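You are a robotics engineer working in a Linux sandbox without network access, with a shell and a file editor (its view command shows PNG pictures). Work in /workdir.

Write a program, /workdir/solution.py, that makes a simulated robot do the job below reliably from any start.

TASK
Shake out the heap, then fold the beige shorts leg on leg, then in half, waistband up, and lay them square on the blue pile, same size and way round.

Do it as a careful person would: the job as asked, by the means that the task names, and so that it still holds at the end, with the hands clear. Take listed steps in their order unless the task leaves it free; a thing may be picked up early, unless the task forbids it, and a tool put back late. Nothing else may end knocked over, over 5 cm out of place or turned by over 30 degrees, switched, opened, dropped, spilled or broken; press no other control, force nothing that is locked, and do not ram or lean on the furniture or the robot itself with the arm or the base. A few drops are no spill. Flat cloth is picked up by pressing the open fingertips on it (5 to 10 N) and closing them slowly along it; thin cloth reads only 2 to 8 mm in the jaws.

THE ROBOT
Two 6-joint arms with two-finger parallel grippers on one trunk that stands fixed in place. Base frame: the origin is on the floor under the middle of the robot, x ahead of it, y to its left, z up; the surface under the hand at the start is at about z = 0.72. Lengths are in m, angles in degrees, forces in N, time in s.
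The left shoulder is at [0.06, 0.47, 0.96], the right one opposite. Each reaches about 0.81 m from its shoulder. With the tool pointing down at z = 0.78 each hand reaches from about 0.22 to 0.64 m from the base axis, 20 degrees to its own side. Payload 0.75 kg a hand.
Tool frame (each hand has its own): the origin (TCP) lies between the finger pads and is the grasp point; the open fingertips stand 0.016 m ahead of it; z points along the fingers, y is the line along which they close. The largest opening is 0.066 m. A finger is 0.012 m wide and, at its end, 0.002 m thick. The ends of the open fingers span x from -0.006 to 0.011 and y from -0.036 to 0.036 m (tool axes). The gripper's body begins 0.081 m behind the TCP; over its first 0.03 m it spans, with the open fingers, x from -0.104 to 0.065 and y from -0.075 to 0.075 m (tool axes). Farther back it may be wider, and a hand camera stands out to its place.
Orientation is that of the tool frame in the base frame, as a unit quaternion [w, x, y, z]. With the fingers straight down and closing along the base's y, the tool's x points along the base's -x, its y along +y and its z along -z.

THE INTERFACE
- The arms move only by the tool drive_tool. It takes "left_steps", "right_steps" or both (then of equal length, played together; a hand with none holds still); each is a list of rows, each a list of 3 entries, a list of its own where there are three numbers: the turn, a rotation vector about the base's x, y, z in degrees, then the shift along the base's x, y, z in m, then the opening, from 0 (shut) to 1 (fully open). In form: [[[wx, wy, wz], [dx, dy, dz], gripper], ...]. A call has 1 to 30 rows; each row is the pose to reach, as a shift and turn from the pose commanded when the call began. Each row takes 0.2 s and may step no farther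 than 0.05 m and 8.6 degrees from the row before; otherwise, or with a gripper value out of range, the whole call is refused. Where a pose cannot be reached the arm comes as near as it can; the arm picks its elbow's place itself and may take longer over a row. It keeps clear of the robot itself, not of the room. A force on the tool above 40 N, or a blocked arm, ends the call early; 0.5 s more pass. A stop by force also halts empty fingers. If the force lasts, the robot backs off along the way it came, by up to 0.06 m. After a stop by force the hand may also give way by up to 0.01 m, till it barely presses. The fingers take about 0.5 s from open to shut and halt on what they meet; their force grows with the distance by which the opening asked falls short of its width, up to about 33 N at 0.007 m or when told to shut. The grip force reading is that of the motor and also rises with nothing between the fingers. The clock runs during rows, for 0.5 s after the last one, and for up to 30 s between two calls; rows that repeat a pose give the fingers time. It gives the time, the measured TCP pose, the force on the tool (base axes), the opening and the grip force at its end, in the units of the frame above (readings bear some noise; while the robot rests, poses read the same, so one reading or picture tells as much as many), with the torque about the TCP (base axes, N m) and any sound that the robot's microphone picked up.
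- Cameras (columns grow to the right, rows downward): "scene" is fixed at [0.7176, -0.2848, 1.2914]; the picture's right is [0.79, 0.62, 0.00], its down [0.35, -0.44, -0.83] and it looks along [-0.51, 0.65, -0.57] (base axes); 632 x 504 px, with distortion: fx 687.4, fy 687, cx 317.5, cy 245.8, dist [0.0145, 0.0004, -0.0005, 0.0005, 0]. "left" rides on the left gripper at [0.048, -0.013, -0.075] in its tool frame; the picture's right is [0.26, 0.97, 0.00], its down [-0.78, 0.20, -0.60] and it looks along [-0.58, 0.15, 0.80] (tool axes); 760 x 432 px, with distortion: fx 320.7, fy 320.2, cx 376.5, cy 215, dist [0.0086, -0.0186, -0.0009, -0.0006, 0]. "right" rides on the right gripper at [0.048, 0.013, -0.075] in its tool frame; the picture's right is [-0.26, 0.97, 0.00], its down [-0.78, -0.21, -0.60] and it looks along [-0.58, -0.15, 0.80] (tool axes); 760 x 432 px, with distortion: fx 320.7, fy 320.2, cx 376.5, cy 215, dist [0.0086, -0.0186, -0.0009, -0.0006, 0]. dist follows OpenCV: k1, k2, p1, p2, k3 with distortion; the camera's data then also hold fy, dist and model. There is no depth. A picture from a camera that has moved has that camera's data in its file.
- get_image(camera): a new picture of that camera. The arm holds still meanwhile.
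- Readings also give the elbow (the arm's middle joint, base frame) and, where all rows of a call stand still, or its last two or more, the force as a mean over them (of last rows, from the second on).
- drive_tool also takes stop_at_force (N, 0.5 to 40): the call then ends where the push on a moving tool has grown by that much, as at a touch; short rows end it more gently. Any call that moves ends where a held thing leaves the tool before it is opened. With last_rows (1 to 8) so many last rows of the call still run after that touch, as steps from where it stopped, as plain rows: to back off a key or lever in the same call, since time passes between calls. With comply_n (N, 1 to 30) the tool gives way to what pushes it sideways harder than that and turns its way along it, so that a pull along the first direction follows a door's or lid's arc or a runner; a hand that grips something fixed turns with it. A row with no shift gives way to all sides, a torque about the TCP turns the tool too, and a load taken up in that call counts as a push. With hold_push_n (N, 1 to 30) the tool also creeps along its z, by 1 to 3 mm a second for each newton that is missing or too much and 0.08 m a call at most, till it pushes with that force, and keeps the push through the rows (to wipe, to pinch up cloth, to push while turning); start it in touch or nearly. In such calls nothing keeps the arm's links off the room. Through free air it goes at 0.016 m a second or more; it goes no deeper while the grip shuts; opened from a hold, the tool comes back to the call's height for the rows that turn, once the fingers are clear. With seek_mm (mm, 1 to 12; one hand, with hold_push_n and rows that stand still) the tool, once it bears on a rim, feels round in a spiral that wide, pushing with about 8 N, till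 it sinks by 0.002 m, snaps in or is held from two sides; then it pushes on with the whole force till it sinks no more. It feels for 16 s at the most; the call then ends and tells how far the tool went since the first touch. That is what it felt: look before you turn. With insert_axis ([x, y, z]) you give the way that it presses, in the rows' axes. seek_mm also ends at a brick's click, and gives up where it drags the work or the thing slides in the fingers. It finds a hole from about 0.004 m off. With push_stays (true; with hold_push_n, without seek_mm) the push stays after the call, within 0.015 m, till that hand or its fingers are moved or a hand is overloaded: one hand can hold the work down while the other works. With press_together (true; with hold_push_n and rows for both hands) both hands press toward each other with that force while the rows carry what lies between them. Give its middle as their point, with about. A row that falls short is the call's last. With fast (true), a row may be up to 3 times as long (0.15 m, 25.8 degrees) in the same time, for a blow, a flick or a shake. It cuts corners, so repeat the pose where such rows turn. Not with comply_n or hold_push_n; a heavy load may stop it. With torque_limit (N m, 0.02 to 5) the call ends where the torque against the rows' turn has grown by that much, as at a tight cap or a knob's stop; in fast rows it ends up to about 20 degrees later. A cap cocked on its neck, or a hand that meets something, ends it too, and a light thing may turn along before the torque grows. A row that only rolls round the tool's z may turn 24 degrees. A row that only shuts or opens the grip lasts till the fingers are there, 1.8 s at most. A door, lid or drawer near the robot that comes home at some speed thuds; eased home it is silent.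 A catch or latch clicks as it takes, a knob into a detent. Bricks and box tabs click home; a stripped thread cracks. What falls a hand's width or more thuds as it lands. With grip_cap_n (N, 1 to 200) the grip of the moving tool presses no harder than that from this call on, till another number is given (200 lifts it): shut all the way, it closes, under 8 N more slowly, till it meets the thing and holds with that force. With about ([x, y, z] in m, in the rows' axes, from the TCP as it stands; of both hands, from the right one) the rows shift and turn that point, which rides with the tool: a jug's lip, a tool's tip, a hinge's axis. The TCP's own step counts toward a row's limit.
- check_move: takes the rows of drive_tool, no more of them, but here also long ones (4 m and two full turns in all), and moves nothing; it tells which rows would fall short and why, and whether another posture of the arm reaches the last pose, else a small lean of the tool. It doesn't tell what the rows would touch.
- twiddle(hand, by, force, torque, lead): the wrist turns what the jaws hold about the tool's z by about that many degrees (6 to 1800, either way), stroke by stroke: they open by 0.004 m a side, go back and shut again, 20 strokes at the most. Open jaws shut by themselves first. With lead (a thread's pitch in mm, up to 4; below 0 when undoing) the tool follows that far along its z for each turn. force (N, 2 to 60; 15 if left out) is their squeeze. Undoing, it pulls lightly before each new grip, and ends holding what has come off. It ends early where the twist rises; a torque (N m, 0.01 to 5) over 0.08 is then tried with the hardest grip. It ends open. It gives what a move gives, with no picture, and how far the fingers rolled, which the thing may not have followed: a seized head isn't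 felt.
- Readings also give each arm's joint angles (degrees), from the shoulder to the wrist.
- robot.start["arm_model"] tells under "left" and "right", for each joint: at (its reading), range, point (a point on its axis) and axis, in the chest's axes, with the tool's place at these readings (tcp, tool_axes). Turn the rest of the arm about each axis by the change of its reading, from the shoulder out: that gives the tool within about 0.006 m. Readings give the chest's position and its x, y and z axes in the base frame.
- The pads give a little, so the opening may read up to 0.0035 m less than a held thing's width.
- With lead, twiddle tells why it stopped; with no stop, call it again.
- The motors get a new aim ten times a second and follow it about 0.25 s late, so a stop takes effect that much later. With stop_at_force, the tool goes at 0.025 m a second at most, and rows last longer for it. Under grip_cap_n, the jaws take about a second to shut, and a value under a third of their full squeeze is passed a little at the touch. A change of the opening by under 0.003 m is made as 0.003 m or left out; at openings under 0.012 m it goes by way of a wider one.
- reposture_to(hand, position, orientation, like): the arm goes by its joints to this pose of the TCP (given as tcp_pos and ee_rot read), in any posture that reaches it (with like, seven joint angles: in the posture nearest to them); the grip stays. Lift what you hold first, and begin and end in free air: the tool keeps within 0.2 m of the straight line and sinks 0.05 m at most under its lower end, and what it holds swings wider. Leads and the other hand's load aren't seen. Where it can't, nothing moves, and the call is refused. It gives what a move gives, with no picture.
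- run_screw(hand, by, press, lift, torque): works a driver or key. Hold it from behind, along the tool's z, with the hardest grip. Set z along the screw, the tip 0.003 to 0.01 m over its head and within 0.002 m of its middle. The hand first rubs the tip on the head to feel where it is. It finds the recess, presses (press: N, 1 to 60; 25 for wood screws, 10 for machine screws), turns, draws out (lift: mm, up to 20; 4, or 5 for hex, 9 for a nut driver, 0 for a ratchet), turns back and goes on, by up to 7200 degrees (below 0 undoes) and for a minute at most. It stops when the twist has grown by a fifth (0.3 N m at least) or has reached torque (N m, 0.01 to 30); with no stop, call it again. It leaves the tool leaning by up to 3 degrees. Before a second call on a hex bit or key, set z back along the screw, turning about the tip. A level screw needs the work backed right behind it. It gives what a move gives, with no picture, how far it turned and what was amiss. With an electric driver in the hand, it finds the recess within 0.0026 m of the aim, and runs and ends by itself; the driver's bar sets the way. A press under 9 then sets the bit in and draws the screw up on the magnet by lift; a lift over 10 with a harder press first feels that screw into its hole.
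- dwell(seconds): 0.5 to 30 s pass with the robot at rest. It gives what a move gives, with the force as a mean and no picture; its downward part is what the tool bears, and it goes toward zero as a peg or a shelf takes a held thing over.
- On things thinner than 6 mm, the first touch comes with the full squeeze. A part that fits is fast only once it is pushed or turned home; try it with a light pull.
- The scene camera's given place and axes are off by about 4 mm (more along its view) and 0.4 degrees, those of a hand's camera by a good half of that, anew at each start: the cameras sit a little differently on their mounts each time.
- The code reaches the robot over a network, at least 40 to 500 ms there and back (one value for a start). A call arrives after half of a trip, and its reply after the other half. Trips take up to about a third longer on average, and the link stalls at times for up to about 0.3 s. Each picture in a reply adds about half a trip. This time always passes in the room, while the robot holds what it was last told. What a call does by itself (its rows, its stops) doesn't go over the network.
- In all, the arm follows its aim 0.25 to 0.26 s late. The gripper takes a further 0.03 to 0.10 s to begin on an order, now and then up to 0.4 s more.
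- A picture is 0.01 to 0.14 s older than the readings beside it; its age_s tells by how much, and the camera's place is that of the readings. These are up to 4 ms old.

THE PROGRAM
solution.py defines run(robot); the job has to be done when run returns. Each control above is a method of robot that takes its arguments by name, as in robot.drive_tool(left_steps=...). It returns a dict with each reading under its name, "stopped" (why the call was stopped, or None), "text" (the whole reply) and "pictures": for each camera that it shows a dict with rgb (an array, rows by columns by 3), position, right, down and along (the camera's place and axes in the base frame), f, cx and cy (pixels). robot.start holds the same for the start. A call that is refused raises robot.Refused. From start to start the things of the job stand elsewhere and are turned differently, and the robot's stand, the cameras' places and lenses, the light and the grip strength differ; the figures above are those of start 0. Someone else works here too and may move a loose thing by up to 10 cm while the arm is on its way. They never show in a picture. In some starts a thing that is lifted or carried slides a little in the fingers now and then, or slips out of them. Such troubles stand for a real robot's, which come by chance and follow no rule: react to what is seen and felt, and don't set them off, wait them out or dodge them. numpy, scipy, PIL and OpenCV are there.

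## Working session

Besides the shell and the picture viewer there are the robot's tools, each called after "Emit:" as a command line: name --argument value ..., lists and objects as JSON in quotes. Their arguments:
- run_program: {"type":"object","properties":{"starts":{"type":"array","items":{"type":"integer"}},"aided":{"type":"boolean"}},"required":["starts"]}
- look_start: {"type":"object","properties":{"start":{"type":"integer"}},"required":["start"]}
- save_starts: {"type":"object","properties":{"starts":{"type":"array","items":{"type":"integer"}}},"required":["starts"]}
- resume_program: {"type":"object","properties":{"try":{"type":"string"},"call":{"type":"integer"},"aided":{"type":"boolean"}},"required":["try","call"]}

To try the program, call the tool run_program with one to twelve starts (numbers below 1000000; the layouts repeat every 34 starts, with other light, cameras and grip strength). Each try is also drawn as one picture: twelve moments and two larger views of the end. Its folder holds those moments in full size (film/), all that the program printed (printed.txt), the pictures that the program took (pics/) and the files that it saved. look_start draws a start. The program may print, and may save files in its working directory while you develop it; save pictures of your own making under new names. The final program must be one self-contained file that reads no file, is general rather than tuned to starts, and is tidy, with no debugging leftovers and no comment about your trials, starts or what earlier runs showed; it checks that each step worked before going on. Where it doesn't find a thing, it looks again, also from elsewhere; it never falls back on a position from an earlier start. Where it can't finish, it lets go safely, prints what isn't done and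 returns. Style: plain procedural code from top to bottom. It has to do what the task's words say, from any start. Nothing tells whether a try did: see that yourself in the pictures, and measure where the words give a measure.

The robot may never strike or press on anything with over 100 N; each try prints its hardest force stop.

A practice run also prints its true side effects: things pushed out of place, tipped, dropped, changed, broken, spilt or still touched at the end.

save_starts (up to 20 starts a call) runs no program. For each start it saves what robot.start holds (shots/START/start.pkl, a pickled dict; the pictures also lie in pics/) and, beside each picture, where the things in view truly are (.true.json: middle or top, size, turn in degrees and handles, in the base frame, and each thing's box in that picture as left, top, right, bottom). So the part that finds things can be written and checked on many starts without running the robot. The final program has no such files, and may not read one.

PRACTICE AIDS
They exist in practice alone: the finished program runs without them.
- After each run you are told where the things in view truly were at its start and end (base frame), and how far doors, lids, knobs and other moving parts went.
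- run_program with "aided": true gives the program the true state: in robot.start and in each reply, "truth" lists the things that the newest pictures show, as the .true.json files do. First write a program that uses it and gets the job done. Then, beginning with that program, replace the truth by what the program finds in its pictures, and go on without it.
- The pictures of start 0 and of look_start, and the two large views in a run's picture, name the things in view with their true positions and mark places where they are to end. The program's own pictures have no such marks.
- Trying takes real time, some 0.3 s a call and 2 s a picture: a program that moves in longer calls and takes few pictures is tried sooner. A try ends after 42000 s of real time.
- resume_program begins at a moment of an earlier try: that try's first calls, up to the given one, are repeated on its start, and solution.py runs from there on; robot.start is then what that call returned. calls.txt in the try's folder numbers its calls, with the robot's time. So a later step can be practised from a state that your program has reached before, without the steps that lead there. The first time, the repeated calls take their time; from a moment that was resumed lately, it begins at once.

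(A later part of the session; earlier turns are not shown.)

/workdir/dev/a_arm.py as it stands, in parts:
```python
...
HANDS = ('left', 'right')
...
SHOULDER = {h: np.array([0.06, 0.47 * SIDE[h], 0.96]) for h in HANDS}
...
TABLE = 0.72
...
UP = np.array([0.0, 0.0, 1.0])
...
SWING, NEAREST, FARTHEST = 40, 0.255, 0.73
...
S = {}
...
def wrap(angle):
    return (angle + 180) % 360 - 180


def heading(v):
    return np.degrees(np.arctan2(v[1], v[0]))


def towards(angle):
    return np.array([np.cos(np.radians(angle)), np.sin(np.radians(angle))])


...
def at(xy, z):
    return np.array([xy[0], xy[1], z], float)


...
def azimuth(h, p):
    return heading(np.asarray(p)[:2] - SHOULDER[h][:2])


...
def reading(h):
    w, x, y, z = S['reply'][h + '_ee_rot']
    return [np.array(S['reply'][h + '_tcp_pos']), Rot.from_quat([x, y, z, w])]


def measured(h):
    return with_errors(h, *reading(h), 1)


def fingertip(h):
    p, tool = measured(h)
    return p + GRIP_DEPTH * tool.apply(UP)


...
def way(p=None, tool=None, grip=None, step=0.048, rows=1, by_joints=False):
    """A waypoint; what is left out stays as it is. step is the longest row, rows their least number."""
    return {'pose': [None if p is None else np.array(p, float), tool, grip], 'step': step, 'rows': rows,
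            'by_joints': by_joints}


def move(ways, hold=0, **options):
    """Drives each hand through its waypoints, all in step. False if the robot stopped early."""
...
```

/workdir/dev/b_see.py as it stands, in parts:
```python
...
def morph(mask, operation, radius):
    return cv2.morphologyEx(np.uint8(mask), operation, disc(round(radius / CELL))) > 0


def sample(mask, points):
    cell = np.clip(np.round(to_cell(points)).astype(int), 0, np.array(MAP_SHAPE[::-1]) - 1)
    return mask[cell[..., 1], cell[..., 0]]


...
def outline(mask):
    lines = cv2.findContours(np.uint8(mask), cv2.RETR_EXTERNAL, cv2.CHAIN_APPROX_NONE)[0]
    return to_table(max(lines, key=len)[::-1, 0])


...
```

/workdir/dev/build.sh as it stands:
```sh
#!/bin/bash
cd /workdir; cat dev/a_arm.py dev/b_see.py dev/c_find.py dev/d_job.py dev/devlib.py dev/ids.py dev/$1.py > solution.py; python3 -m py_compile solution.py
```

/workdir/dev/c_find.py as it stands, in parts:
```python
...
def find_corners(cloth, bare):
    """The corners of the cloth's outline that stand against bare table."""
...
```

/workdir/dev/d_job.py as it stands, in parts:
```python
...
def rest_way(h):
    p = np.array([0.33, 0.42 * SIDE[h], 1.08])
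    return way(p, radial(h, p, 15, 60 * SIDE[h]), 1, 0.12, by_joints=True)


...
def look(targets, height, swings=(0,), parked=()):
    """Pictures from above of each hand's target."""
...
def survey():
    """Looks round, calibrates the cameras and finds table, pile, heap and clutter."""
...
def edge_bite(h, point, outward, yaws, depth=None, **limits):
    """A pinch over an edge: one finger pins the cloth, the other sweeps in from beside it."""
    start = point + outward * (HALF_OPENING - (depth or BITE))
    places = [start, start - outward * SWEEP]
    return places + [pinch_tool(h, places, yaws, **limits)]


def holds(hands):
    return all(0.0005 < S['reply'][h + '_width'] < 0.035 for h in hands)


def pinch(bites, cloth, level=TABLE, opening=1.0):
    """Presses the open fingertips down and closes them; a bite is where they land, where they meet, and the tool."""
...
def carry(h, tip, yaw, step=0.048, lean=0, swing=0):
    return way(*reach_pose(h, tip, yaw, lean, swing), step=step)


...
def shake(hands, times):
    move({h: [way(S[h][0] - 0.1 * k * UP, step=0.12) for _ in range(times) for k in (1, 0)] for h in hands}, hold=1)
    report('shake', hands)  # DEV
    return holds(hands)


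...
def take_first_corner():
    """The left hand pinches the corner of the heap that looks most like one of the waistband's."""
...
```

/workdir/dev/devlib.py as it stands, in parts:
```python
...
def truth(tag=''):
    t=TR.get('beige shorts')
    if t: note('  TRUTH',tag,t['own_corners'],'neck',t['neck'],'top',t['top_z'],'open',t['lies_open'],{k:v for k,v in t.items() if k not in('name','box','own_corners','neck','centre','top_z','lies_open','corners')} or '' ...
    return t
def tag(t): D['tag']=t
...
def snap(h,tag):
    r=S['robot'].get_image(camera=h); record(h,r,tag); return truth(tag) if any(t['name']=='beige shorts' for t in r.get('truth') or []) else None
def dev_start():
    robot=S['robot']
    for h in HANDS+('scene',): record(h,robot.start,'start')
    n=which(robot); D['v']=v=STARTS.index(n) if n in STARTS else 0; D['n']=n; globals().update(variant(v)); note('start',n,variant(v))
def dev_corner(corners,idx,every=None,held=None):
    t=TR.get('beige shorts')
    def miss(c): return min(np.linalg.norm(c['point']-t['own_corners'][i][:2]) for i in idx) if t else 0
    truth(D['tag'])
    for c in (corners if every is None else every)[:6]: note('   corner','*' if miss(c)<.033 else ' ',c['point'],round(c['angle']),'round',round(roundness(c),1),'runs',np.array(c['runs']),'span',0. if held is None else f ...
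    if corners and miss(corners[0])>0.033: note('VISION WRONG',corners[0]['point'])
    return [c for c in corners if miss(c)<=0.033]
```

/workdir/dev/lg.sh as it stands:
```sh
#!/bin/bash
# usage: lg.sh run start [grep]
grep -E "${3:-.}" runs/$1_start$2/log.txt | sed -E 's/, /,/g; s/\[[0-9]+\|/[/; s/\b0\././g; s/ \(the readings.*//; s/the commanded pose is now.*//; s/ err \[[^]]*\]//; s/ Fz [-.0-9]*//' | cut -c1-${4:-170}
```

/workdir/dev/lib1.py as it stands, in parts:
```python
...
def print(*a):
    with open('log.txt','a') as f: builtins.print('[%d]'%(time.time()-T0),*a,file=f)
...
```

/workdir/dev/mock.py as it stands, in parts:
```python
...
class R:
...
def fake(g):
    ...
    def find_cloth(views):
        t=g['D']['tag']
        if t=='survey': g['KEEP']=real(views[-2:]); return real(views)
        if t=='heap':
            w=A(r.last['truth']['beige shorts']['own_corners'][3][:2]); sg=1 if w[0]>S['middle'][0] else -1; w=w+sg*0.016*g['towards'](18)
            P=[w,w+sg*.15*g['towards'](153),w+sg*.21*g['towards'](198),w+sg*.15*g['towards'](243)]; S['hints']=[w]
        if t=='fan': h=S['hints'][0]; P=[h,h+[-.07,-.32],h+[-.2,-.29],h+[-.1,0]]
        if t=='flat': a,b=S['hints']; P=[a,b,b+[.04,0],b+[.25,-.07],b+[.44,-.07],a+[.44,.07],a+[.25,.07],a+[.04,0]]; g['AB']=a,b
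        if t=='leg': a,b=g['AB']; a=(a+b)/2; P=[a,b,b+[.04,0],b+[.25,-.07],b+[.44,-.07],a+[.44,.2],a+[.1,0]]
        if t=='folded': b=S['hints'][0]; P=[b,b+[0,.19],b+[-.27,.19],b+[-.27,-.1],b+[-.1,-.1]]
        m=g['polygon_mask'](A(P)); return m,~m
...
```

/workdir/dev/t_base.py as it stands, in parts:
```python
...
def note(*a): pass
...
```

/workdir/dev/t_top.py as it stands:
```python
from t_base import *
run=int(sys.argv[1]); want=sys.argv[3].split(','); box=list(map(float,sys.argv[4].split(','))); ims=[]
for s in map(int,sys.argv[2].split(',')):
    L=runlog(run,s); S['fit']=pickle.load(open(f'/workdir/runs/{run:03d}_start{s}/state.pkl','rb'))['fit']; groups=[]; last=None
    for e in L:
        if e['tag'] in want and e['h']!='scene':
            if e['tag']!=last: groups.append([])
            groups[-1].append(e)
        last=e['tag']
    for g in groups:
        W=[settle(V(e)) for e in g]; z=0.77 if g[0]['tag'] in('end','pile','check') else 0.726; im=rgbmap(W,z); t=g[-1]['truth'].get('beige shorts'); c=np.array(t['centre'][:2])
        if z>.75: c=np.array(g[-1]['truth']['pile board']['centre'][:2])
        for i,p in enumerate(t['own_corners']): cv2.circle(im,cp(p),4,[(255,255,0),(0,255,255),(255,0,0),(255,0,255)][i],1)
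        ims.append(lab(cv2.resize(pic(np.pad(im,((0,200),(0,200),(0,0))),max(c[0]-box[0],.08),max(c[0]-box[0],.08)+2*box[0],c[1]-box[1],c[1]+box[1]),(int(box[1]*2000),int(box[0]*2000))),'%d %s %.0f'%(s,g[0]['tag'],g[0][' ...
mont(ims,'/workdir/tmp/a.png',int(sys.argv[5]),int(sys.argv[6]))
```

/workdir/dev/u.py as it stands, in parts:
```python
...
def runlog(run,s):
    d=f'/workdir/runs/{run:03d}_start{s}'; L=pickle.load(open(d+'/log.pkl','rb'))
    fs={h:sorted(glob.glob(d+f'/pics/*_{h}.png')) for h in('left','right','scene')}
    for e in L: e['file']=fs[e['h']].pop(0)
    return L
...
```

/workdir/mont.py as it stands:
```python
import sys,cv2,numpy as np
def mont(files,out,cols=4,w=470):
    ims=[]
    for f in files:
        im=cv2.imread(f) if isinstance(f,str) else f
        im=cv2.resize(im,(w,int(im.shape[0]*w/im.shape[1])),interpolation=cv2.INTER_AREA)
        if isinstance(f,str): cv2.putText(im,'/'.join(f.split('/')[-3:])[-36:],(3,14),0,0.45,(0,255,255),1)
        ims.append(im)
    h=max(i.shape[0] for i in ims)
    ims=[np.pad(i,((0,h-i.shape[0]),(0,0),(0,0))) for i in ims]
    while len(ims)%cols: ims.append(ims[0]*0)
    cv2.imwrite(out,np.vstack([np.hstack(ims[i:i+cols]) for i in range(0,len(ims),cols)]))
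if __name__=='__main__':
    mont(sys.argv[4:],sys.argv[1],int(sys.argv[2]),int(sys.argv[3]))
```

View /workdir/tmp/b.png

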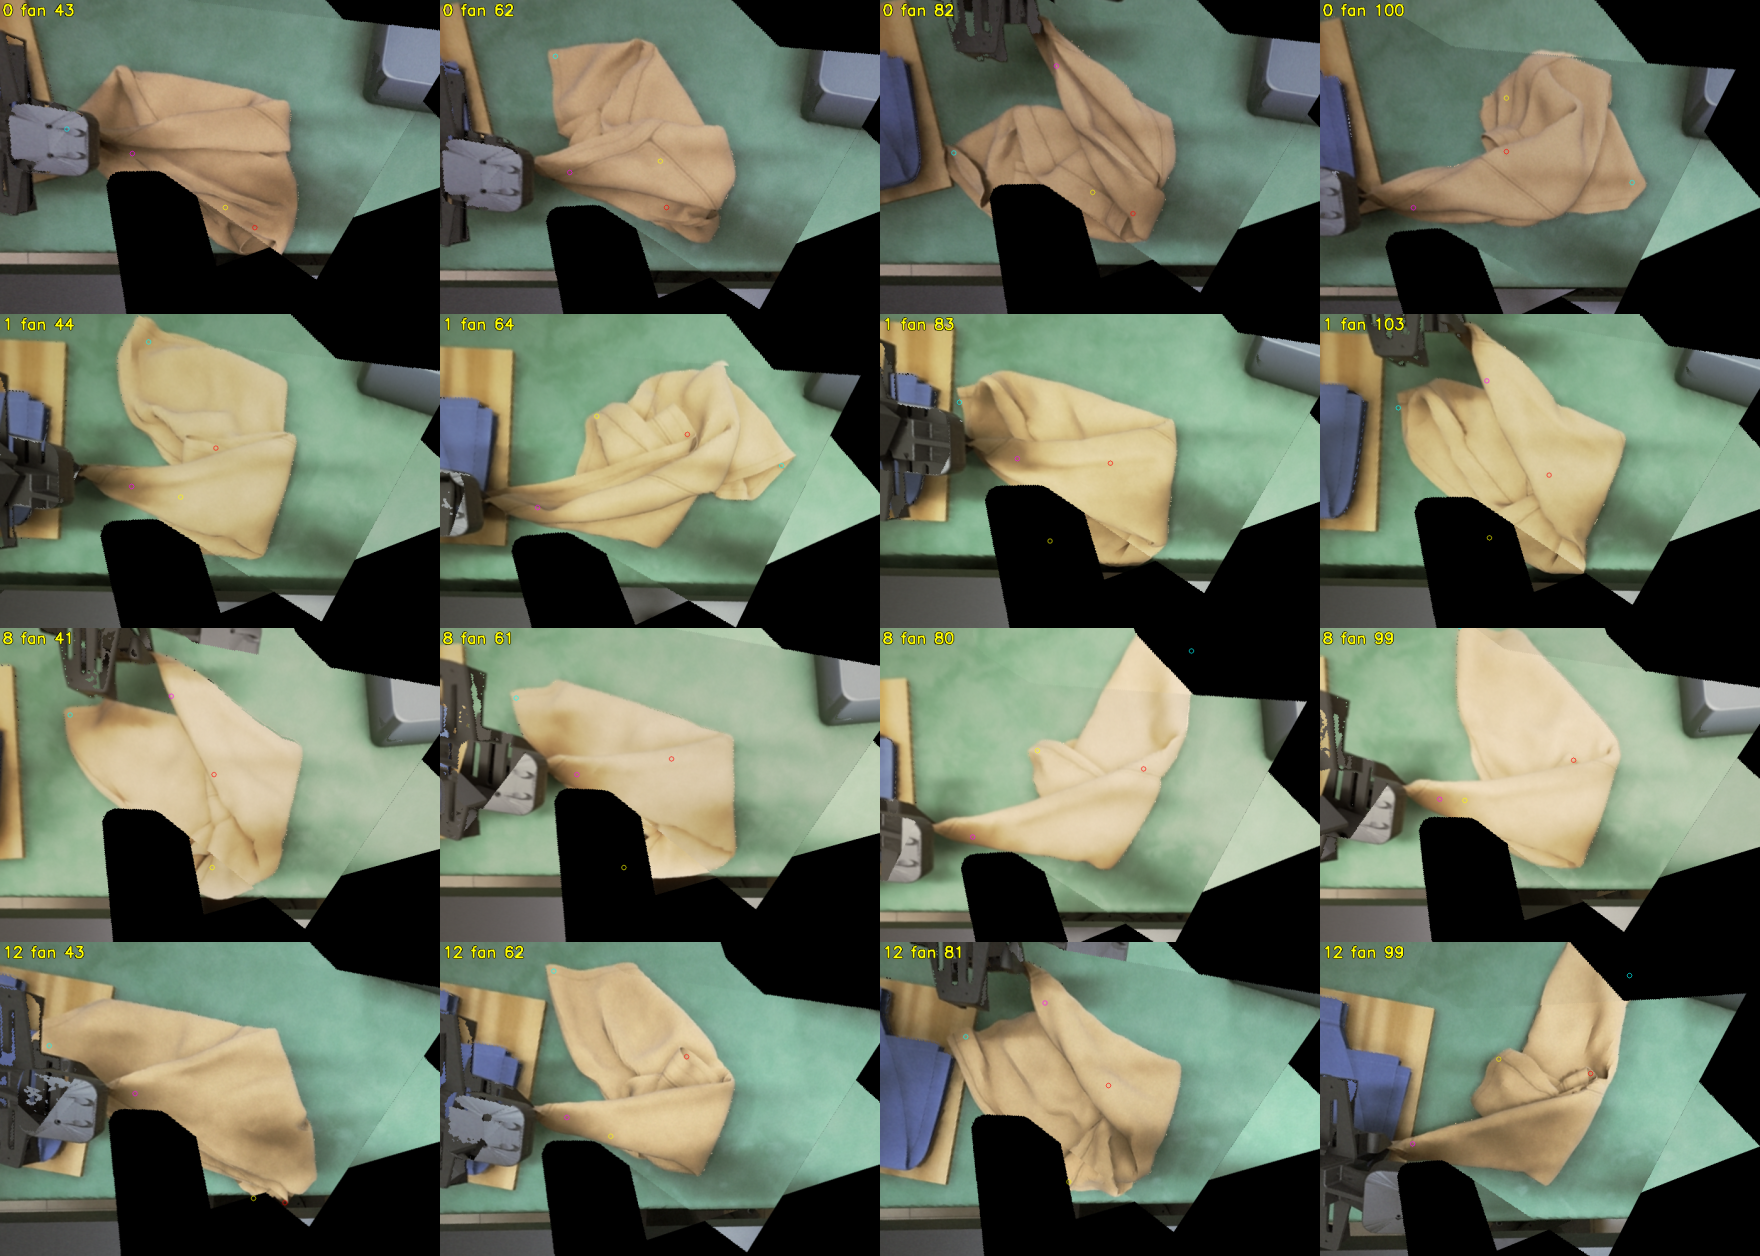

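```bash
cd /workdir; python3 - <<'E'
import sys;sys.path.insert(0,'/workdir/dev')
from u import *
from scipy.spatial.transform import Rotation as Rot
for run in (15,12):
  for s in [0,1,6,8,12,14,10,21,3,5,17,27]:
    L=runlog(run,s); e=[e for e in L if e['tag']=='hang'][-1 if run==15 else 0]; t=e['truth']['beige shorts']; hv=[e for e in L if e['tag']=='hover'][0]
    p=np.array(e['reply']['left_tcp_pos']); R=Rot.from_quat(np.roll(e['reply']['left_ee_rot'],-1)); tip=p+R.apply([0,0,.012]); C=np.array(t['own_corners'])
    Q=Rot.from_quat(np.roll(hv['reply']['left_ee_rot'],-1)); mx=Q.apply([-1,0,0]); z=Q.apply([0,0,1])
    print(run,s,'d H1,H2,W2,W1',np.linalg.norm(C-tip,axis=1).round(3),'W1 tool',np.round(R.inv().apply(C[3]-tip)*1000),'yaw',round(np.degrees(np.arctan2(mx[1],mx[0]))),'lean',round(np.degrees(np.arccos(-z[2]))))
E
for s in 0 8 14 10 17; do dev/lg.sh 015 $s "corner \*|track|press|shut" | head -4; done
```

```text
15 0 d H1,H2,W2,W1 [0.458 0.652 0.335 0.031] W1 tool [27.  2. 14.] yaw -168 lean 1
15 1 d H1,H2,W2,W1 [0.452 0.647 0.335 0.021] W1 tool [14.  5. 15.] yaw 5 lean 3
15 6 d H1,H2,W2,W1 [0.455 0.648 0.343 0.023] W1 tool [11.  7. 18.] yaw 9 lean 3
15 8 d H1,H2,W2,W1 [0.456 0.64  0.332 0.008] W1 tool [ 4. -1.  6.] yaw -174 lean 9
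15 12 d H1,H2,W2,W1 [0.452 0.651 0.348 0.015] W1 tool [12. -5.  8.] yaw 172 lean 19
15 14 d H1,H2,W2,W1 [0.466 0.651 0.34  0.038] W1 tool [31.  3. 22.] yaw 15 lean 2
15 10 d H1,H2,W2,W1 [0.484 0.66  0.349 0.046] W1 tool [ 43. -13.  11.] yaw 13 lean 3
15 21 d H1,H2,W2,W1 [0.463 0.656 0.348 0.014] W1 tool [ 5. -2. 14.] yaw -167 lean 3
15 3 d H1,H2,W2,W1 [0.444 0.639 0.336 0.017] W1 tool [-12. -11.   2.] yaw 144 lean 22
15 5 d H1,H2,W2,W1 [0.452 0.642 0.34  0.021] W1 tool [19. -2.  9.] yaw 162 lean 27
15 17 d H1,H2,W2,W1 [0.461 0.658 0.351 0.021] W1 tool [ 18. -10.   4.] yaw -30 lean 25
15 27 d H1,H2,W2,W1 [0.462 0.656 0.345 0.02 ] W1 tool [13.  0. 15.] yaw 9 lean 3
12 0 d H1,H2,W2,W1 [0.457 0.654 0.345 0.025] W1 tool [ 0.  5. 25.] yaw -166 lean 1
12 1 d H1,H2,W2,W1 [0.445 0.642 0.334 0.007] W1 tool [3. 6. 0.] yaw 7 lean 2
12 6 d H1,H2,W2,W1 [0.457 0.652 0.338 0.004] W1 tool [ 4.  2. -1.] yaw 6 lean 3
12 8 d H1,H2,W2,W1 [0.453 0.647 0.338 0.012] W1 tool [ 6. -2. 10.] yaw -173 lean 9
12 12 d H1,H2,W2,W1 [0.455 0.65  0.339 0.018] W1 tool [ 10. -10.  11.] yaw 176 lean 19
12 14 d H1,H2,W2,W1 [0.463 0.659 0.349 0.034] W1 tool [ 20. -12.  26.] yaw 12 lean 3
12 10 d H1,H2,W2,W1 [0.472 0.661 0.345 0.048] W1 tool [ 28. -29.  26.] yaw 11 lean 3
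12 21 d H1,H2,W2,W1 [0.464 0.661 0.349 0.012] W1 tool [ 3. -4. 11.] yaw -167 lean 3
12 3 d H1,H2,W2,W1 [0.438 0.642 0.336 0.01 ] W1 tool [1. 5. 8.] yaw 162 lean 28
12 5 d H1,H2,W2,W1 [0.454 0.648 0.343 0.011] W1 tool [  2. -10.   3.] yaw 143 lean 23
12 17 d H1,H2,W2,W1 [0.472 0.653 0.341 0.022] W1 tool [ 13. -16.   9.] yaw -41 lean 21
12 27 d H1,H2,W2,W1 [0.457 0.659 0.339 0.039] W1 tool [ 26. -25.  14.] yaw 12 lean 3
[17.0]    corner * [.554,.168] 89 round 2.7 runs [.084,.046] span .0
[18.7] track [-4.0,-4.0] .988
[21.8] press left [.532,.158,.737] r [-.7,.6,-.4] w 47.3 g .1
[24.6] shut left [.531,.162,.737] r [-.6,.5,-.6] w 6.5 g 17.1
[16.8]    corner * [.554,.113] 93 round 2.5 runs [.078,.044] span .0
[18.4] track [-2.0,-2.0] .947
[21.5] press left [.534,.105,.739] r [-.6,1.3,.1] w 47.1 g .1
[23.9] shut left [.532,.107,.738] r [-.6,1.2,-.1] w 8.7 g 1.9
[18.4]    corner * [.358,.055] 96 round 2.0 runs [.088,.054] span .0
[21.8] track [2.0,.0] .971
[25.1] press left [.382,.056,.739] r [1.2,-.6,.4] w 47.8 g .0
[27.9] shut left [.382,.057,.74] r [1.1,-.4,.3] w 7.5 g 4.2
[18.0]    corner * [.356,.003] 99 round 2.2 runs [.054,.054] span .0
[21.2] track [.0,.0] .969
[24.5] press left [.378,.004,.738] r [1.0,-.3,.2] w 47.6 g .0
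[26.9] shut left [.379,.005,.739] r [.7,-.2,.0] w 2.6 g 22.1
[18.9]    corner * [.354,-.099] 93 round 2.4 runs [.08,.056] span .0
[22.1] track [2.0,-2.0] .988
[25.5] press left [.376,-.1,.745] r [1.0,-1.7,.2] w 48.3 g .9
[28.6] shut left [.379,-.099,.745] r [.9,-1.4,-.1] w 6.5 g 3.5
```

```bash
cd /workdir; grep -n "FAN_YAWS" dev/*.py | head -3; cat > dev/e12.py <<'E'
STARTS=[0,1,6,8,12,14,10,21,3,5,17,27]
def variant(v): return {}
def dg(tip,step,lean=45,twist=-60): return carry('left',tip,azimuth('left',tip)+twist,step,lean)
def fan_look(k,xy):
    held=fingertip('left')
    if not holds(['left']): return False
    tag('fan'); views=look({'right':np.array(xy)},0.45,(0,SWING))
    cloth,bare=find_cloth(views); note('TRIAL',k,held)
    if cloth is not None: dev_corner([],(2,3),find_corners(cloth,bare),held)
    tag('x'); return True
def hang(y,twist):
    move({'left':[way(S['left'][0]+0.1*UP),dg([0.32,y,1.41],0.09,45,twist)],'right':[rest_way('right')]*2})
    if not shake(['left'],2): return False
    tag('x'); snap('scene','hang'); return True
def trial_a(k):
    tw=(-110,-60)[k]; x=max(0.31,S['near']+0.12); y=np.clip(S['room'][0]+0.17,-0.03,0.12); side=(0.0,0.17)[k]
    if not hang(y+0.08,tw): return False
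    move({'left':[dg([x+side/2,y+0.26,1.22],0.07,45,tw),dg([x+side,y+0.42-side/4,1.17],0.06,45,tw)]})
    snap('scene','drag')
    move({'left':[dg([x,y+0.2,1.18],0.06,45,tw),dg([x,y,1.07],0.06,45,tw),dg([x+0.02,y,1.0],0.04,45,tw),dg([x+0.1,y+0.13,0.93],0.05,30,tw),dg([x+0.15,y+0.24,0.83],0.05,15,tw)]})
    return fan_look(k,[x+0.07,min(y-0.03,0.02)])
def trial_b(k):
    x=max(0.29,S['near']+0.1)
    if not hang(0.2,-60): return False
    move({'left':[dg([x,-0.12,1.34],0.11,63),dg([x,-0.15,1.23],0.08,63),dg([x,0.15,1.08],0.07),dg([x-0.03,0.46,0.93],0.06,30)]})
    held=fingertip('left'); tag('cone'); cloth,bare=find_cloth(look({'right':np.array([x+0.1,0.02])},0.45,(0,SWING))); truth('cone')
    if cloth is None: return False
    line=outline(cloth); span=np.linalg.norm(np.c_[line,np.full(len(line),TABLE)]-held,axis=1); ang=heading((line-held[:2]).T)
    ok=(span>0.43)&(span<0.55)&sample(morph(bare,cv2.MORPH_DILATE,0.008),line)&(np.linalg.norm(line-SHOULDER['right'][:2],axis=1)<0.69)
    bite=None
    for i in [i for i in np.argsort(-ang) if ok[i]][:100:5]:
        along=heading(line[(i+8)%len(line)]-line[i-8]); out=towards(along-90)
        if sample(cloth,line[i]+0.012*out): out=-out
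        b=edge_bite('right',line[i],out,[wrap(heading(out)+90)],leeway=40)
        if b[2] is not None: bite=b; break
    if bite is None: note('no P'); return True
    note('P',line[i],float(span[i]),float(heading(out)))
    if not pinch({'right':bite},cloth): note('P failed'); return True
    s=span[i]-0.015; y=np.clip(S['room'][0]+0.24,0.0,0.12); x+=0.01
    def both(xy,z,a,step,lean,short=0): return {'left':dg(at(xy,z),step,lean,a-azimuth('left',xy)),'right':carry('right',at(np.array(xy)+(s-short)*towards(a),z),a+180,step,lean)}
    def go(*st): move({h:[w[h] for w in st] for h in HANDS})
    go(both([x-0.02,y+0.2,1.1],1.1,-70,0.08,45,0.03),both([x-0.04,y,0],1.3,-52,0.08,45))
    if not shake(HANDS,2): note('lost P'); return holds(['left'])
    snap('scene','drag')
    go(both([x-0.02,y-0.04],1.18,-48,0.06,45),both([x+0.01,y+0.02],1.05,-46,0.06,45),both([x+0.08,y+0.14],0.97,-52,0.05,45),both([x+0.14,y+0.28],0.86,-72,0.05,30,s-0.42))
    snap('scene','laid')
    move({'right':[way(grip=1,rows=3),way(S['right'][0]+[-0.03,-0.05,0.1])]},grip_cap_n=200)
    return fan_look(k,[x+0.05,min(y,0.04)])
def run(robot):
    S.update(robot=robot, reply=robot.start, hints=[], fit={'scene': np.zeros(6), 'left': np.zeros(12), 'right': np.zeros(12)})
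    S['sent'] = {h: reading(h) for h in HANDS}
    for h in HANDS: S[h] = measured(h) + [1.0]
    dev_start()
    if not (survey() and take_first_corner()): return
    for k in [(0,1,2),(2,0,1),(2,1,0),(1,0,2)][D['v']%4]:
        if not (trial_b if k==2 else trial_a)(k): note('lost'); return
E
python3 - <<'E'
s=open('/workdir/dev/mock.py').read()
s=s.replace("        if t=='flat':","        if t=='cone': P=[[.27,.4],[.42,.08],[.3,-.12],[.2,.1]]\n        if t=='flat':")
open('/workdir/dev/mock.py','w').write(s)
E
dev/build.sh e12; python3 dev/mock.py 0 6 27 3
```

```text
dev/d_job_012.py:196:    for yaw in FAN_YAWS:
   compute 1.9 heapTraceback (most recent call last):
  File "/workdir/dev/mock.py", line 53, in <module>
    g={};exec(compile(open('/workdir/solution.py').read(),'/workdir/solution.py','exec'),g); r=R(n); fake(g); g['run'](r); print(n,'time',round(r.r['time_s']),g['D']['tag']); os.system('grep -E "no tool" log.txt')
                                                                                                              ~~~~~~~~^^^
  File "/workdir/solution.py", line 1086, in run
    if not (trial_b if k==2 else trial_a)(k): note('lost'); return
           ~~~~~~~~~~~~~~~~~~~~~~~~~~~~~~^^^
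  File "/workdir/solution.py", line 1072, in trial_b
    go(both([x-0.02,y+0.2,1.1],1.1,-70,0.08,45,0.03),both([x-0.04,y,0],1.3,-52,0.08,45))
       ~~~~^^^^^^^^^^^^^^^^^^^^^^^^^^^^^^^^^^^^^^^^^
  File "/workdir/solution.py", line 1070, in both
    def both(xy,z,a,step,lean,short=0): return {'left':dg(at(xy,z),step,lean,a-azimuth('left',xy)),'right':carry('right',at(np.array(xy)+(s-short)*towards(a),z),a+180,step,lean)}
                                                                                                                            ~~~~~~~~~~~~^~~~~~~~~~~~~~~~~~~~~
ValueError: operands could not be broadcast together with shapes (3,) (2,) 
```

```bash
cd /workdir; sed -i 's/both(\[x-0.02,y+0.2,1.1\],1.1/both([x-0.02,y+0.2],1.1/; s/both(\[x-0.04,y,0\]/both([x-0.04,y]/' dev/e12.py; dev/build.sh e12; python3 dev/mock.py 0 6 27 3
```

```text
   compute 2.1 heap
0 time 103 x
   compute 2.0 heap
6 time 109 x
   compute 2.0 heap
27 time 104 x
   compute 2.1 heap
3 time 104 x
```

Emit:
run_program --starts '[0,1,6,8,12,14,10,21,3,5,17,27]' --aided true

```text
start 0: the program ran to its end; ended at 79 s after 53 calls; force stops 0; side effects: shorts is still touched; picture: runs/016_start0/film.png
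truly, at the start (base frame, m): beige shorts middle [0.449, 0.131, 0.753], its own corners (two of the hem, then the upper outer ends) [[0.403, 0.141, 0.721], [0.412, 0.012, 0.721], [0.517, 0.013, 0.726], [0.542, 0.161, 0.722]], the middle of its top edge [0.469, 0.055, 0.721], 18% lying open; folded blue shorts middle [0.417, 0.541, 0.752], turned -74.0 degrees; folded blue shorts middle [0.42, 0.548, 0.736], turned -77.0 degrees; pile board middle [0.419, 0.547, 0.724], turned -76.0 degrees; work basket middle [0.552, -0.249, 0.765], turned -9.0 degrees
truly, at the end (base frame, m): beige shorts middle [0.181, 0.44, 0.627], its own corners (two of the hem, then the upper outer ends) [[0.121, 0.447, 0.508], [0.168, 0.478, 0.281], [0.175, 0.531, 0.612], [0.265, 0.458, 0.941]], the middle of its top edge [0.189, 0.473, 0.785], 10% lying open; folded blue shorts middle [0.417, 0.541, 0.752], turned -74.0 degrees; folded blue shorts middle [0.42, 0.548, 0.736], turned -77.0 degrees; pile board middle [0.419, 0.547, 0.724], turned -76.0 degrees

start 1: the program ran to its end; ended at 103 s after 69 calls; force stops 0; side effects: shorts is still touched; picture: runs/016_start1/film.png
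truly, at the start (base frame, m): beige shorts middle [0.411, 0.089, 0.753], its own corners (two of the hem, then the upper outer ends) [[0.457, 0.079, 0.721], [0.448, 0.209, 0.721], [0.343, 0.207, 0.726], [0.318, 0.059, 0.722]], the middle of its top edge [0.391, 0.165, 0.721], 18% lying open; folded blue shorts middle [0.401, 0.532, 0.752], turned -90.0 degrees; work basket middle [0.597, -0.237, 0.765], turned -16.0 degrees; folded blue shorts middle [0.407, 0.538, 0.736], turned -93.0 degrees; pile board middle [0.405, 0.537, 0.724], turned -92.0 degrees
truly, at the end (base frame, m): beige shorts middle [0.354, 0.213, 0.75], its own corners (two of the hem, then the upper outer ends) [[0.335, 0.343, 0.755], [0.292, 0.23, 0.721], [0.422, 0.16, 0.737], [0.463, 0.305, 0.819]], the middle of its top edge [0.455, 0.123, 0.741], 20% lying open; folded blue shorts middle [0.401, 0.532, 0.752], turned -90.0 degrees; pile board middle [0.405, 0.537, 0.724], turned -92.0 degrees; folded blue shorts middle [0.407, 0.538, 0.736], turned -93.0 degrees

start 6: the program ran to its end; ended at 141 s after 69 calls; force stops 0; side effects: shorts is still touched; picture: runs/016_start6/film.png
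truly, at the start (base frame, m): beige shorts middle [0.411, 0.189, 0.753], its own corners (two of the hem, then the upper outer ends) [[0.457, 0.179, 0.721], [0.448, 0.309, 0.721], [0.343, 0.307, 0.726], [0.318, 0.159, 0.722]], the middle of its top edge [0.391, 0.265, 0.721], 18% lying open; work basket middle [0.573, -0.131, 0.765], turned -9.0 degrees; folded blue shorts middle [0.401, 0.631, 0.752], turned -74.0 degrees; pile board middle [0.403, 0.637, 0.724], turned -75.0 degrees; folded blue shorts middle [0.404, 0.638, 0.736], turned -76.0 degrees
truly, at the end (base frame, m): beige shorts middle [0.327, 0.272, 0.751], its own corners (two of the hem, then the upper outer ends) [[0.263, 0.402, 0.74], [0.276, 0.269, 0.721], [0.378, 0.171, 0.725], [0.474, 0.354, 0.822]], the middle of its top edge [0.446, 0.178, 0.739], 23% lying open; folded blue shorts middle [0.401, 0.631, 0.752], turned -74.0 degrees; pile board middle [0.403, 0.637, 0.724], turned -75.0 degrees; folded blue shorts middle [0.404, 0.638, 0.736], turned -76.0 degrees

start 8: the program ran to its end; ended at 78 s after 53 calls; force stops 0; side effects: shorts is still touched; picture: runs/016_start8/film.png
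truly, at the start (base frame, m): beige shorts middle [0.449, 0.081, 0.753], its own corners (two of the hem, then the upper outer ends) [[0.403, 0.091, 0.721], [0.412, -0.039, 0.721], [0.517, -0.037, 0.726], [0.542, 0.111, 0.722]], the middle of its top edge [0.469, 0.005, 0.721], 18% lying open; folded blue shorts middle [0.391, 0.533, 0.752], turned -85.0 degrees; folded blue shorts middle [0.396, 0.54, 0.736], turned -88.0 degrees; pile board middle [0.394, 0.539, 0.724], turned -87.0 degrees; work basket middle [0.58, -0.293, 0.765], turned 5.0 degrees
truly, at the end (base frame, m): beige shorts middle [0.187, 0.456, 0.65], its own corners (two of the hem, then the upper outer ends) [[0.186, 0.316, 0.544], [0.144, 0.599, 0.333], [0.134, 0.325, 0.659], [0.264, 0.458, 0.932]], the middle of its top edge [0.217, 0.361, 0.78], 16% lying open; folded blue shorts middle [0.391, 0.533, 0.752], turned -85.0 degrees; folded blue shorts middle [0.396, 0.54, 0.736], turned -88.0 degrees; pile board middle [0.394, 0.539, 0.724], turned -87.0 degrees

start 12: the program ran to its end; ended at 105 s after 69 calls; force stops 0; side effects: shorts is still touched; picture: runs/016_start12/film.png
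truly, at the start (base frame, m): beige shorts middle [0.449, 0.031, 0.753], its own corners (two of the hem, then the upper outer ends) [[0.403, 0.041, 0.721], [0.412, -0.088, 0.721], [0.517, -0.087, 0.726], [0.542, 0.061, 0.722]], the middle of its top edge [0.469, -0.045, 0.721], 18% lying open; folded blue shorts middle [0.403, 0.417, 0.752], turned -100.0 degrees; work basket middle [0.649, -0.315, 0.765], turned -17.0 degrees; folded blue shorts middle [0.41, 0.422, 0.736], turned -103.0 degrees; pile board middle [0.408, 0.421, 0.724], turned -101.0 degrees
truly, at the end (base frame, m): beige shorts middle [0.505, 0.083, 0.747], its own corners (two of the hem, then the upper outer ends) [[0.348, -0.027, 0.722], [0.548, -0.093, 0.742], [0.641, 0.148, 0.736], [0.437, 0.355, 0.839]], the middle of its top edge [0.476, 0.231, 0.722], 49% lying open; folded blue shorts middle [0.403, 0.417, 0.752], turned -100.0 degrees; folded blue shorts middle [0.41, 0.422, 0.736], turned -103.0 degrees; pile board middle [0.408, 0.421, 0.724], turned -101.0 degrees

start 14: the program ran to its end; ended at 84 s after 53 calls; force stops 0; side effects: shorts is still touched; picture: runs/016_start14/film.png
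truly, at the start (base frame, m): beige shorts middle [0.461, 0.089, 0.753], its own corners (two of the hem, then the upper outer ends) [[0.507, 0.079, 0.721], [0.498, 0.209, 0.721], [0.393, 0.207, 0.726], [0.368, 0.059, 0.722]], the middle of its top edge [0.441, 0.165, 0.721], 18% lying open; folded blue shorts middle [0.412, 0.513, 0.752], turned -83.0 degrees; folded blue shorts middle [0.416, 0.519, 0.736], turned -86.0 degrees; pile board middle [0.415, 0.518, 0.724], turned -84.0 degrees
truly, at the end (base frame, m): beige shorts middle [0.351, 0.203, 0.748], its own corners (two of the hem, then the upper outer ends) [[0.327, 0.336, 0.738], [0.289, 0.237, 0.721], [0.423, 0.061, 0.721], [0.465, 0.298, 0.806]], the middle of its top edge [0.441, 0.114, 0.743], 22% lying open; folded blue shorts middle [0.412, 0.513, 0.752], turned -83.0 degrees; pile board middle [0.415, 0.518, 0.724], turned -84.0 degrees; folded blue shorts middle [0.416, 0.519, 0.736], turned -86.0 degrees

start 10: the program ran to its end; ended at 82 s after 53 calls; force stops 0; side effects: shorts is still touched; picture: runs/016_start10/film.png
truly, at the start (base frame, m): beige shorts middle [0.461, 0.039, 0.753], its own corners (two of the hem, then the upper outer ends) [[0.507, 0.029, 0.721], [0.498, 0.159, 0.721], [0.393, 0.157, 0.726], [0.368, 0.009, 0.722]], the middle of its top edge [0.441, 0.115, 0.721], 18% lying open; work basket middle [0.59, -0.285, 0.765], turned -9.0 degrees; folded blue shorts middle [0.421, 0.46, 0.752], turned -89.0 degrees
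truly, at the end (base frame, m): beige shorts middle [0.334, 0.17, 0.752], its own corners (two of the hem, then the upper outer ends) [[0.25, 0.279, 0.73], [0.298, 0.175, 0.721], [0.294, 0.157, 0.778], [0.482, 0.242, 0.807]], the middle of its top edge [0.321, 0.169, 0.772], 19% lying open; folded blue shorts middle [0.421, 0.46, 0.752], turned -89.0 degrees; pile board middle [0.425, 0.465, 0.724], turned -90.0 degrees; folded blue shorts middle [0.427, 0.466, 0.736], turned -92.0 degrees

start 21: the program ran to its end; ended at 130 s after 69 calls; force stops 0; side effects: shorts is still touched; picture: runs/016_start21/film.png
truly, at the start (base frame, m): beige shorts middle [0.399, 0.181, 0.753], its own corners (two of the hem, then the upper outer ends) [[0.353, 0.191, 0.721], [0.362, 0.062, 0.721], [0.467, 0.063, 0.726], [0.492, 0.211, 0.722]], the middle of its top edge [0.419, 0.105, 0.721], 18% lying open; work basket middle [0.529, -0.188, 0.765], turned 8.0 degrees; folded blue shorts middle [0.408, 0.644, 0.752], turned -92.0 degrees; folded blue shorts middle [0.414, 0.649, 0.736], turned -95.0 degrees; pile board middle [0.412, 0.649, 0.724], turned -94.0 degrees
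truly, at the end (base frame, m): beige shorts middle [0.514, 0.128, 0.757], its own corners (two of the hem, then the upper outer ends) [[0.393, -0.005, 0.722], [0.609, -0.113, 0.732], [0.598, 0.196, 0.721], [0.442, 0.396, 0.852]], the middle of its top edge [0.446, 0.246, 0.733], 38% lying open; folded blue shorts middle [0.408, 0.644, 0.752], turned -92.0 degrees; pile board middle [0.412, 0.649, 0.724], turned -94.0 degrees; folded blue shorts middle [0.414, 0.649, 0.736], turned -95.0 degrees

start 3: the program ran to its end; ended at 106 s after 69 calls; force stops 0; side effects: shorts is still touched; picture: runs/016_start3/film.png
truly, at the start (base frame, m): beige shorts middle [0.449, -0.019, 0.753], its own corners (two of the hem, then the upper outer ends) [[0.403, -0.009, 0.721], [0.412, -0.139, 0.721], [0.517, -0.137, 0.726], [0.542, 0.011, 0.722]], the middle of its top edge [0.469, -0.095, 0.721], 18% lying open; work basket middle [0.638, -0.421, 0.765], turned -3.0 degrees; folded blue shorts middle [0.458, 0.425, 0.752], turned -75.0 degrees
truly, at the end (base frame, m): beige shorts middle [0.502, 0.015, 0.748], its own corners (two of the hem, then the upper outer ends) [[0.341, -0.087, 0.722], [0.616, -0.221, 0.73], [0.628, 0.077, 0.729], [0.433, 0.27, 0.842]], the middle of its top edge [0.466, 0.165, 0.722], 46% lying open; folded blue shorts middle [0.458, 0.425, 0.752], turned -75.0 degrees; pile board middle [0.46, 0.431, 0.724], turned -76.0 degrees; folded blue shorts middle [0.461, 0.432, 0.736], turned -77.0 degrees

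start 5: the program ran to its end; ended at 106 s after 69 calls; force stops 0; side effects: shorts is still touched; picture: runs/016_start5/film.png
truly, at the start (base frame, m): beige shorts middle [0.449, -0.019, 0.753], its own corners (two of the hem, then the upper outer ends) [[0.403, -0.009, 0.721], [0.412, -0.139, 0.721], [0.517, -0.137, 0.726], [0.542, 0.011, 0.722]], the middle of its top edge [0.469, -0.095, 0.721], 18% lying open; folded blue shorts middle [0.441, 0.371, 0.752], turned -110.0 degrees; pile board middle [0.447, 0.375, 0.724], turned -111.0 degrees; folded blue shorts middle [0.449, 0.375, 0.736], turned -112.0 degrees
truly, at the end (base frame, m): beige shorts middle [0.347, 0.092, 0.749], its own corners (two of the hem, then the upper outer ends) [[0.375, 0.211, 0.734], [0.364, 0.002, 0.721], [0.389, 0.014, 0.734], [0.456, 0.213, 0.81]], the middle of its top edge [0.425, 0.035, 0.754], 20% lying open; folded blue shorts middle [0.441, 0.371, 0.752], turned -110.0 degrees; pile board middle [0.447, 0.375, 0.724], turned -111.0 degrees; folded blue shorts middle [0.449, 0.375, 0.736], turned -112.0 degrees

start 17: the program ran to its end; ended at 108 s after 69 calls; force stops 0; side effects: shorts is still touched; picture: runs/016_start17/film.png
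truly, at the start (base frame, m): beige shorts middle [0.461, -0.061, 0.753], its own corners (two of the hem, then the upper outer ends) [[0.507, -0.071, 0.721], [0.498, 0.059, 0.721], [0.393, 0.057, 0.726], [0.368, -0.091, 0.722]], the middle of its top edge [0.441, 0.015, 0.721], 18% lying open; folded blue shorts middle [0.387, 0.389, 0.752], turned -101.0 degrees; folded blue shorts middle [0.393, 0.394, 0.736], turned -103.0 degrees; pile board middle [0.392, 0.394, 0.724], turned -102.0 degrees
truly, at the end (base frame, m): beige shorts middle [0.343, 0.111, 0.748], its own corners (two of the hem, then the upper outer ends) [[0.29, 0.233, 0.735], [0.431, 0.038, 0.722], [0.395, 0.09, 0.74], [0.471, 0.209, 0.806]], the middle of its top edge [0.406, 0.04, 0.745], 21% lying open; folded blue shorts middle [0.387, 0.39, 0.752], turned -101.0 degrees; pile board middle [0.392, 0.394, 0.724], turned -102.0 degrees; folded blue shorts middle [0.393, 0.394, 0.736], turned -103.0 degrees

start 27: the program ran to its end; ended at 103 s after 69 calls; force stops 0; side effects: shorts is still touched; picture: runs/016_start27/film.png
truly, at the start (base frame, m): beige shorts middle [0.411, 0.039, 0.753], its own corners (two of the hem, then the upper outer ends) [[0.457, 0.029, 0.721], [0.448, 0.159, 0.721], [0.343, 0.157, 0.726], [0.318, 0.009, 0.722]], the middle of its top edge [0.391, 0.115, 0.721], 18% lying open; work basket middle [0.56, -0.316, 0.765], turned 7.0 degrees
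truly, at the end (base frame, m): beige shorts middle [0.49, 0.083, 0.74], its own corners (two of the hem, then the upper outer ends) [[0.267, -0.002, 0.721], [0.529, -0.156, 0.743], [0.596, 0.121, 0.721], [0.443, 0.354, 0.842]], the middle of its top edge [0.557, 0.269, 0.724], 64% lying open; folded blue shorts middle [0.385, 0.529, 0.752], turned -91.0 degrees; pile board middle [0.389, 0.535, 0.724], turned -92.0 degrees; folded blue shorts middle [0.391, 0.535, 0.736], turned -93.0 degrees
```

```bash
cd /workdir; for s in 0 1 6 8 12 14 10 21 3 5 17 27; do echo "$s: $(dev/lg.sh 016 $s "TRUTH cone|\] P |no P|STOPP|lost" 105 | tr '\n' ' ')"; done; cd dev; python3 t_top.py 16 1,6,12,21,3,27 fan,cone 0.27,0.37 6 330
```

```text
0: [23.4] STOPPED stopped in row 1 (left hand): the held thing left the tool;  [79.3]   TRUTH cone [[.121,.447,.508],[.169,.478,.281],[.176,.531,.612],[.265,.458,.941]] neck [.189,.473 [79.3] no P 
1: [41.9]   TRUTH cone [[.4,.184,.721],[.207,-.119,.734],[.456,.279,.745],[.258,.481,.901]] neck [.345,.388, [41.9] P [.392,.108] .43 -23.629 
6: [58.3]   TRUTH cone [[.351,.21,.722],[.199,-.062,.722],[.457,.288,.747],[.263,.48,.903]] neck [.339,.406, [58.3] P [.392,.108] .43 -26.565 
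8: [23.5] STOPPED stopped in row 2 (left hand): the held thing left the tool;  [77.6]   TRUTH cone [[.186,.316,.544],[.146,.6,.333],[.134,.325,.659],[.264,.458,.932]] neck [.217,.361,. [77.6] no P 
12: [78.1]   TRUTH cone [[.294,.143,.721],[.347,-.12,.734],[.356,.23,.743],[.254,.469,.913]] neck [.273,.329, [78.1] P [.364,.092] .434 10.62 
14: [45.8]   TRUTH cone [[.182,.272,.551],[.156,.584,.313],[.136,.323,.639],[.268,.463,.912]] neck [.198,.357 [45.8] no P 
10: [44.1]   TRUTH cone [[.191,.285,.541],[.157,.618,.326],[.14,.328,.641],[.273,.457,.912]] neck [.195,.359, [44.1] no P 
21: [96.9]   TRUTH cone [[.29,.155,.721],[.275,-.031,.721],[.349,.264,.743],[.263,.461,.922]] neck [.253,.381 [96.9] P [.356,.098] .43 .0 
3: [80.6]   TRUTH cone [[.236,.164,.721],[.305,-.049,.722],[.349,.234,.737],[.254,.447,.914]] neck [.251,.37 [80.6] P [.354,.08] .436 7.125 
5: [42.9]   TRUTH cone [[.258,.162,.721],[.246,-.087,.721],[.365,.212,.741],[.262,.461,.914]] neck [.275,.32 [42.9] P [.334,.086] .432 .0 
17: [45.4]   TRUTH cone [[.221,.111,.721],[.389,.086,.721],[.355,.213,.735],[.259,.456,.905]] neck [.281,.308 [45.4] P [.47,.032] .516 11.31 
27: [79.5]   TRUTH cone [[.421,.143,.722],[.239,.036,.722],[.437,.265,.752],[.265,.469,.902]] neck [.362,.378 [79.5] P [.378,.098] .43 -29.358 
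```

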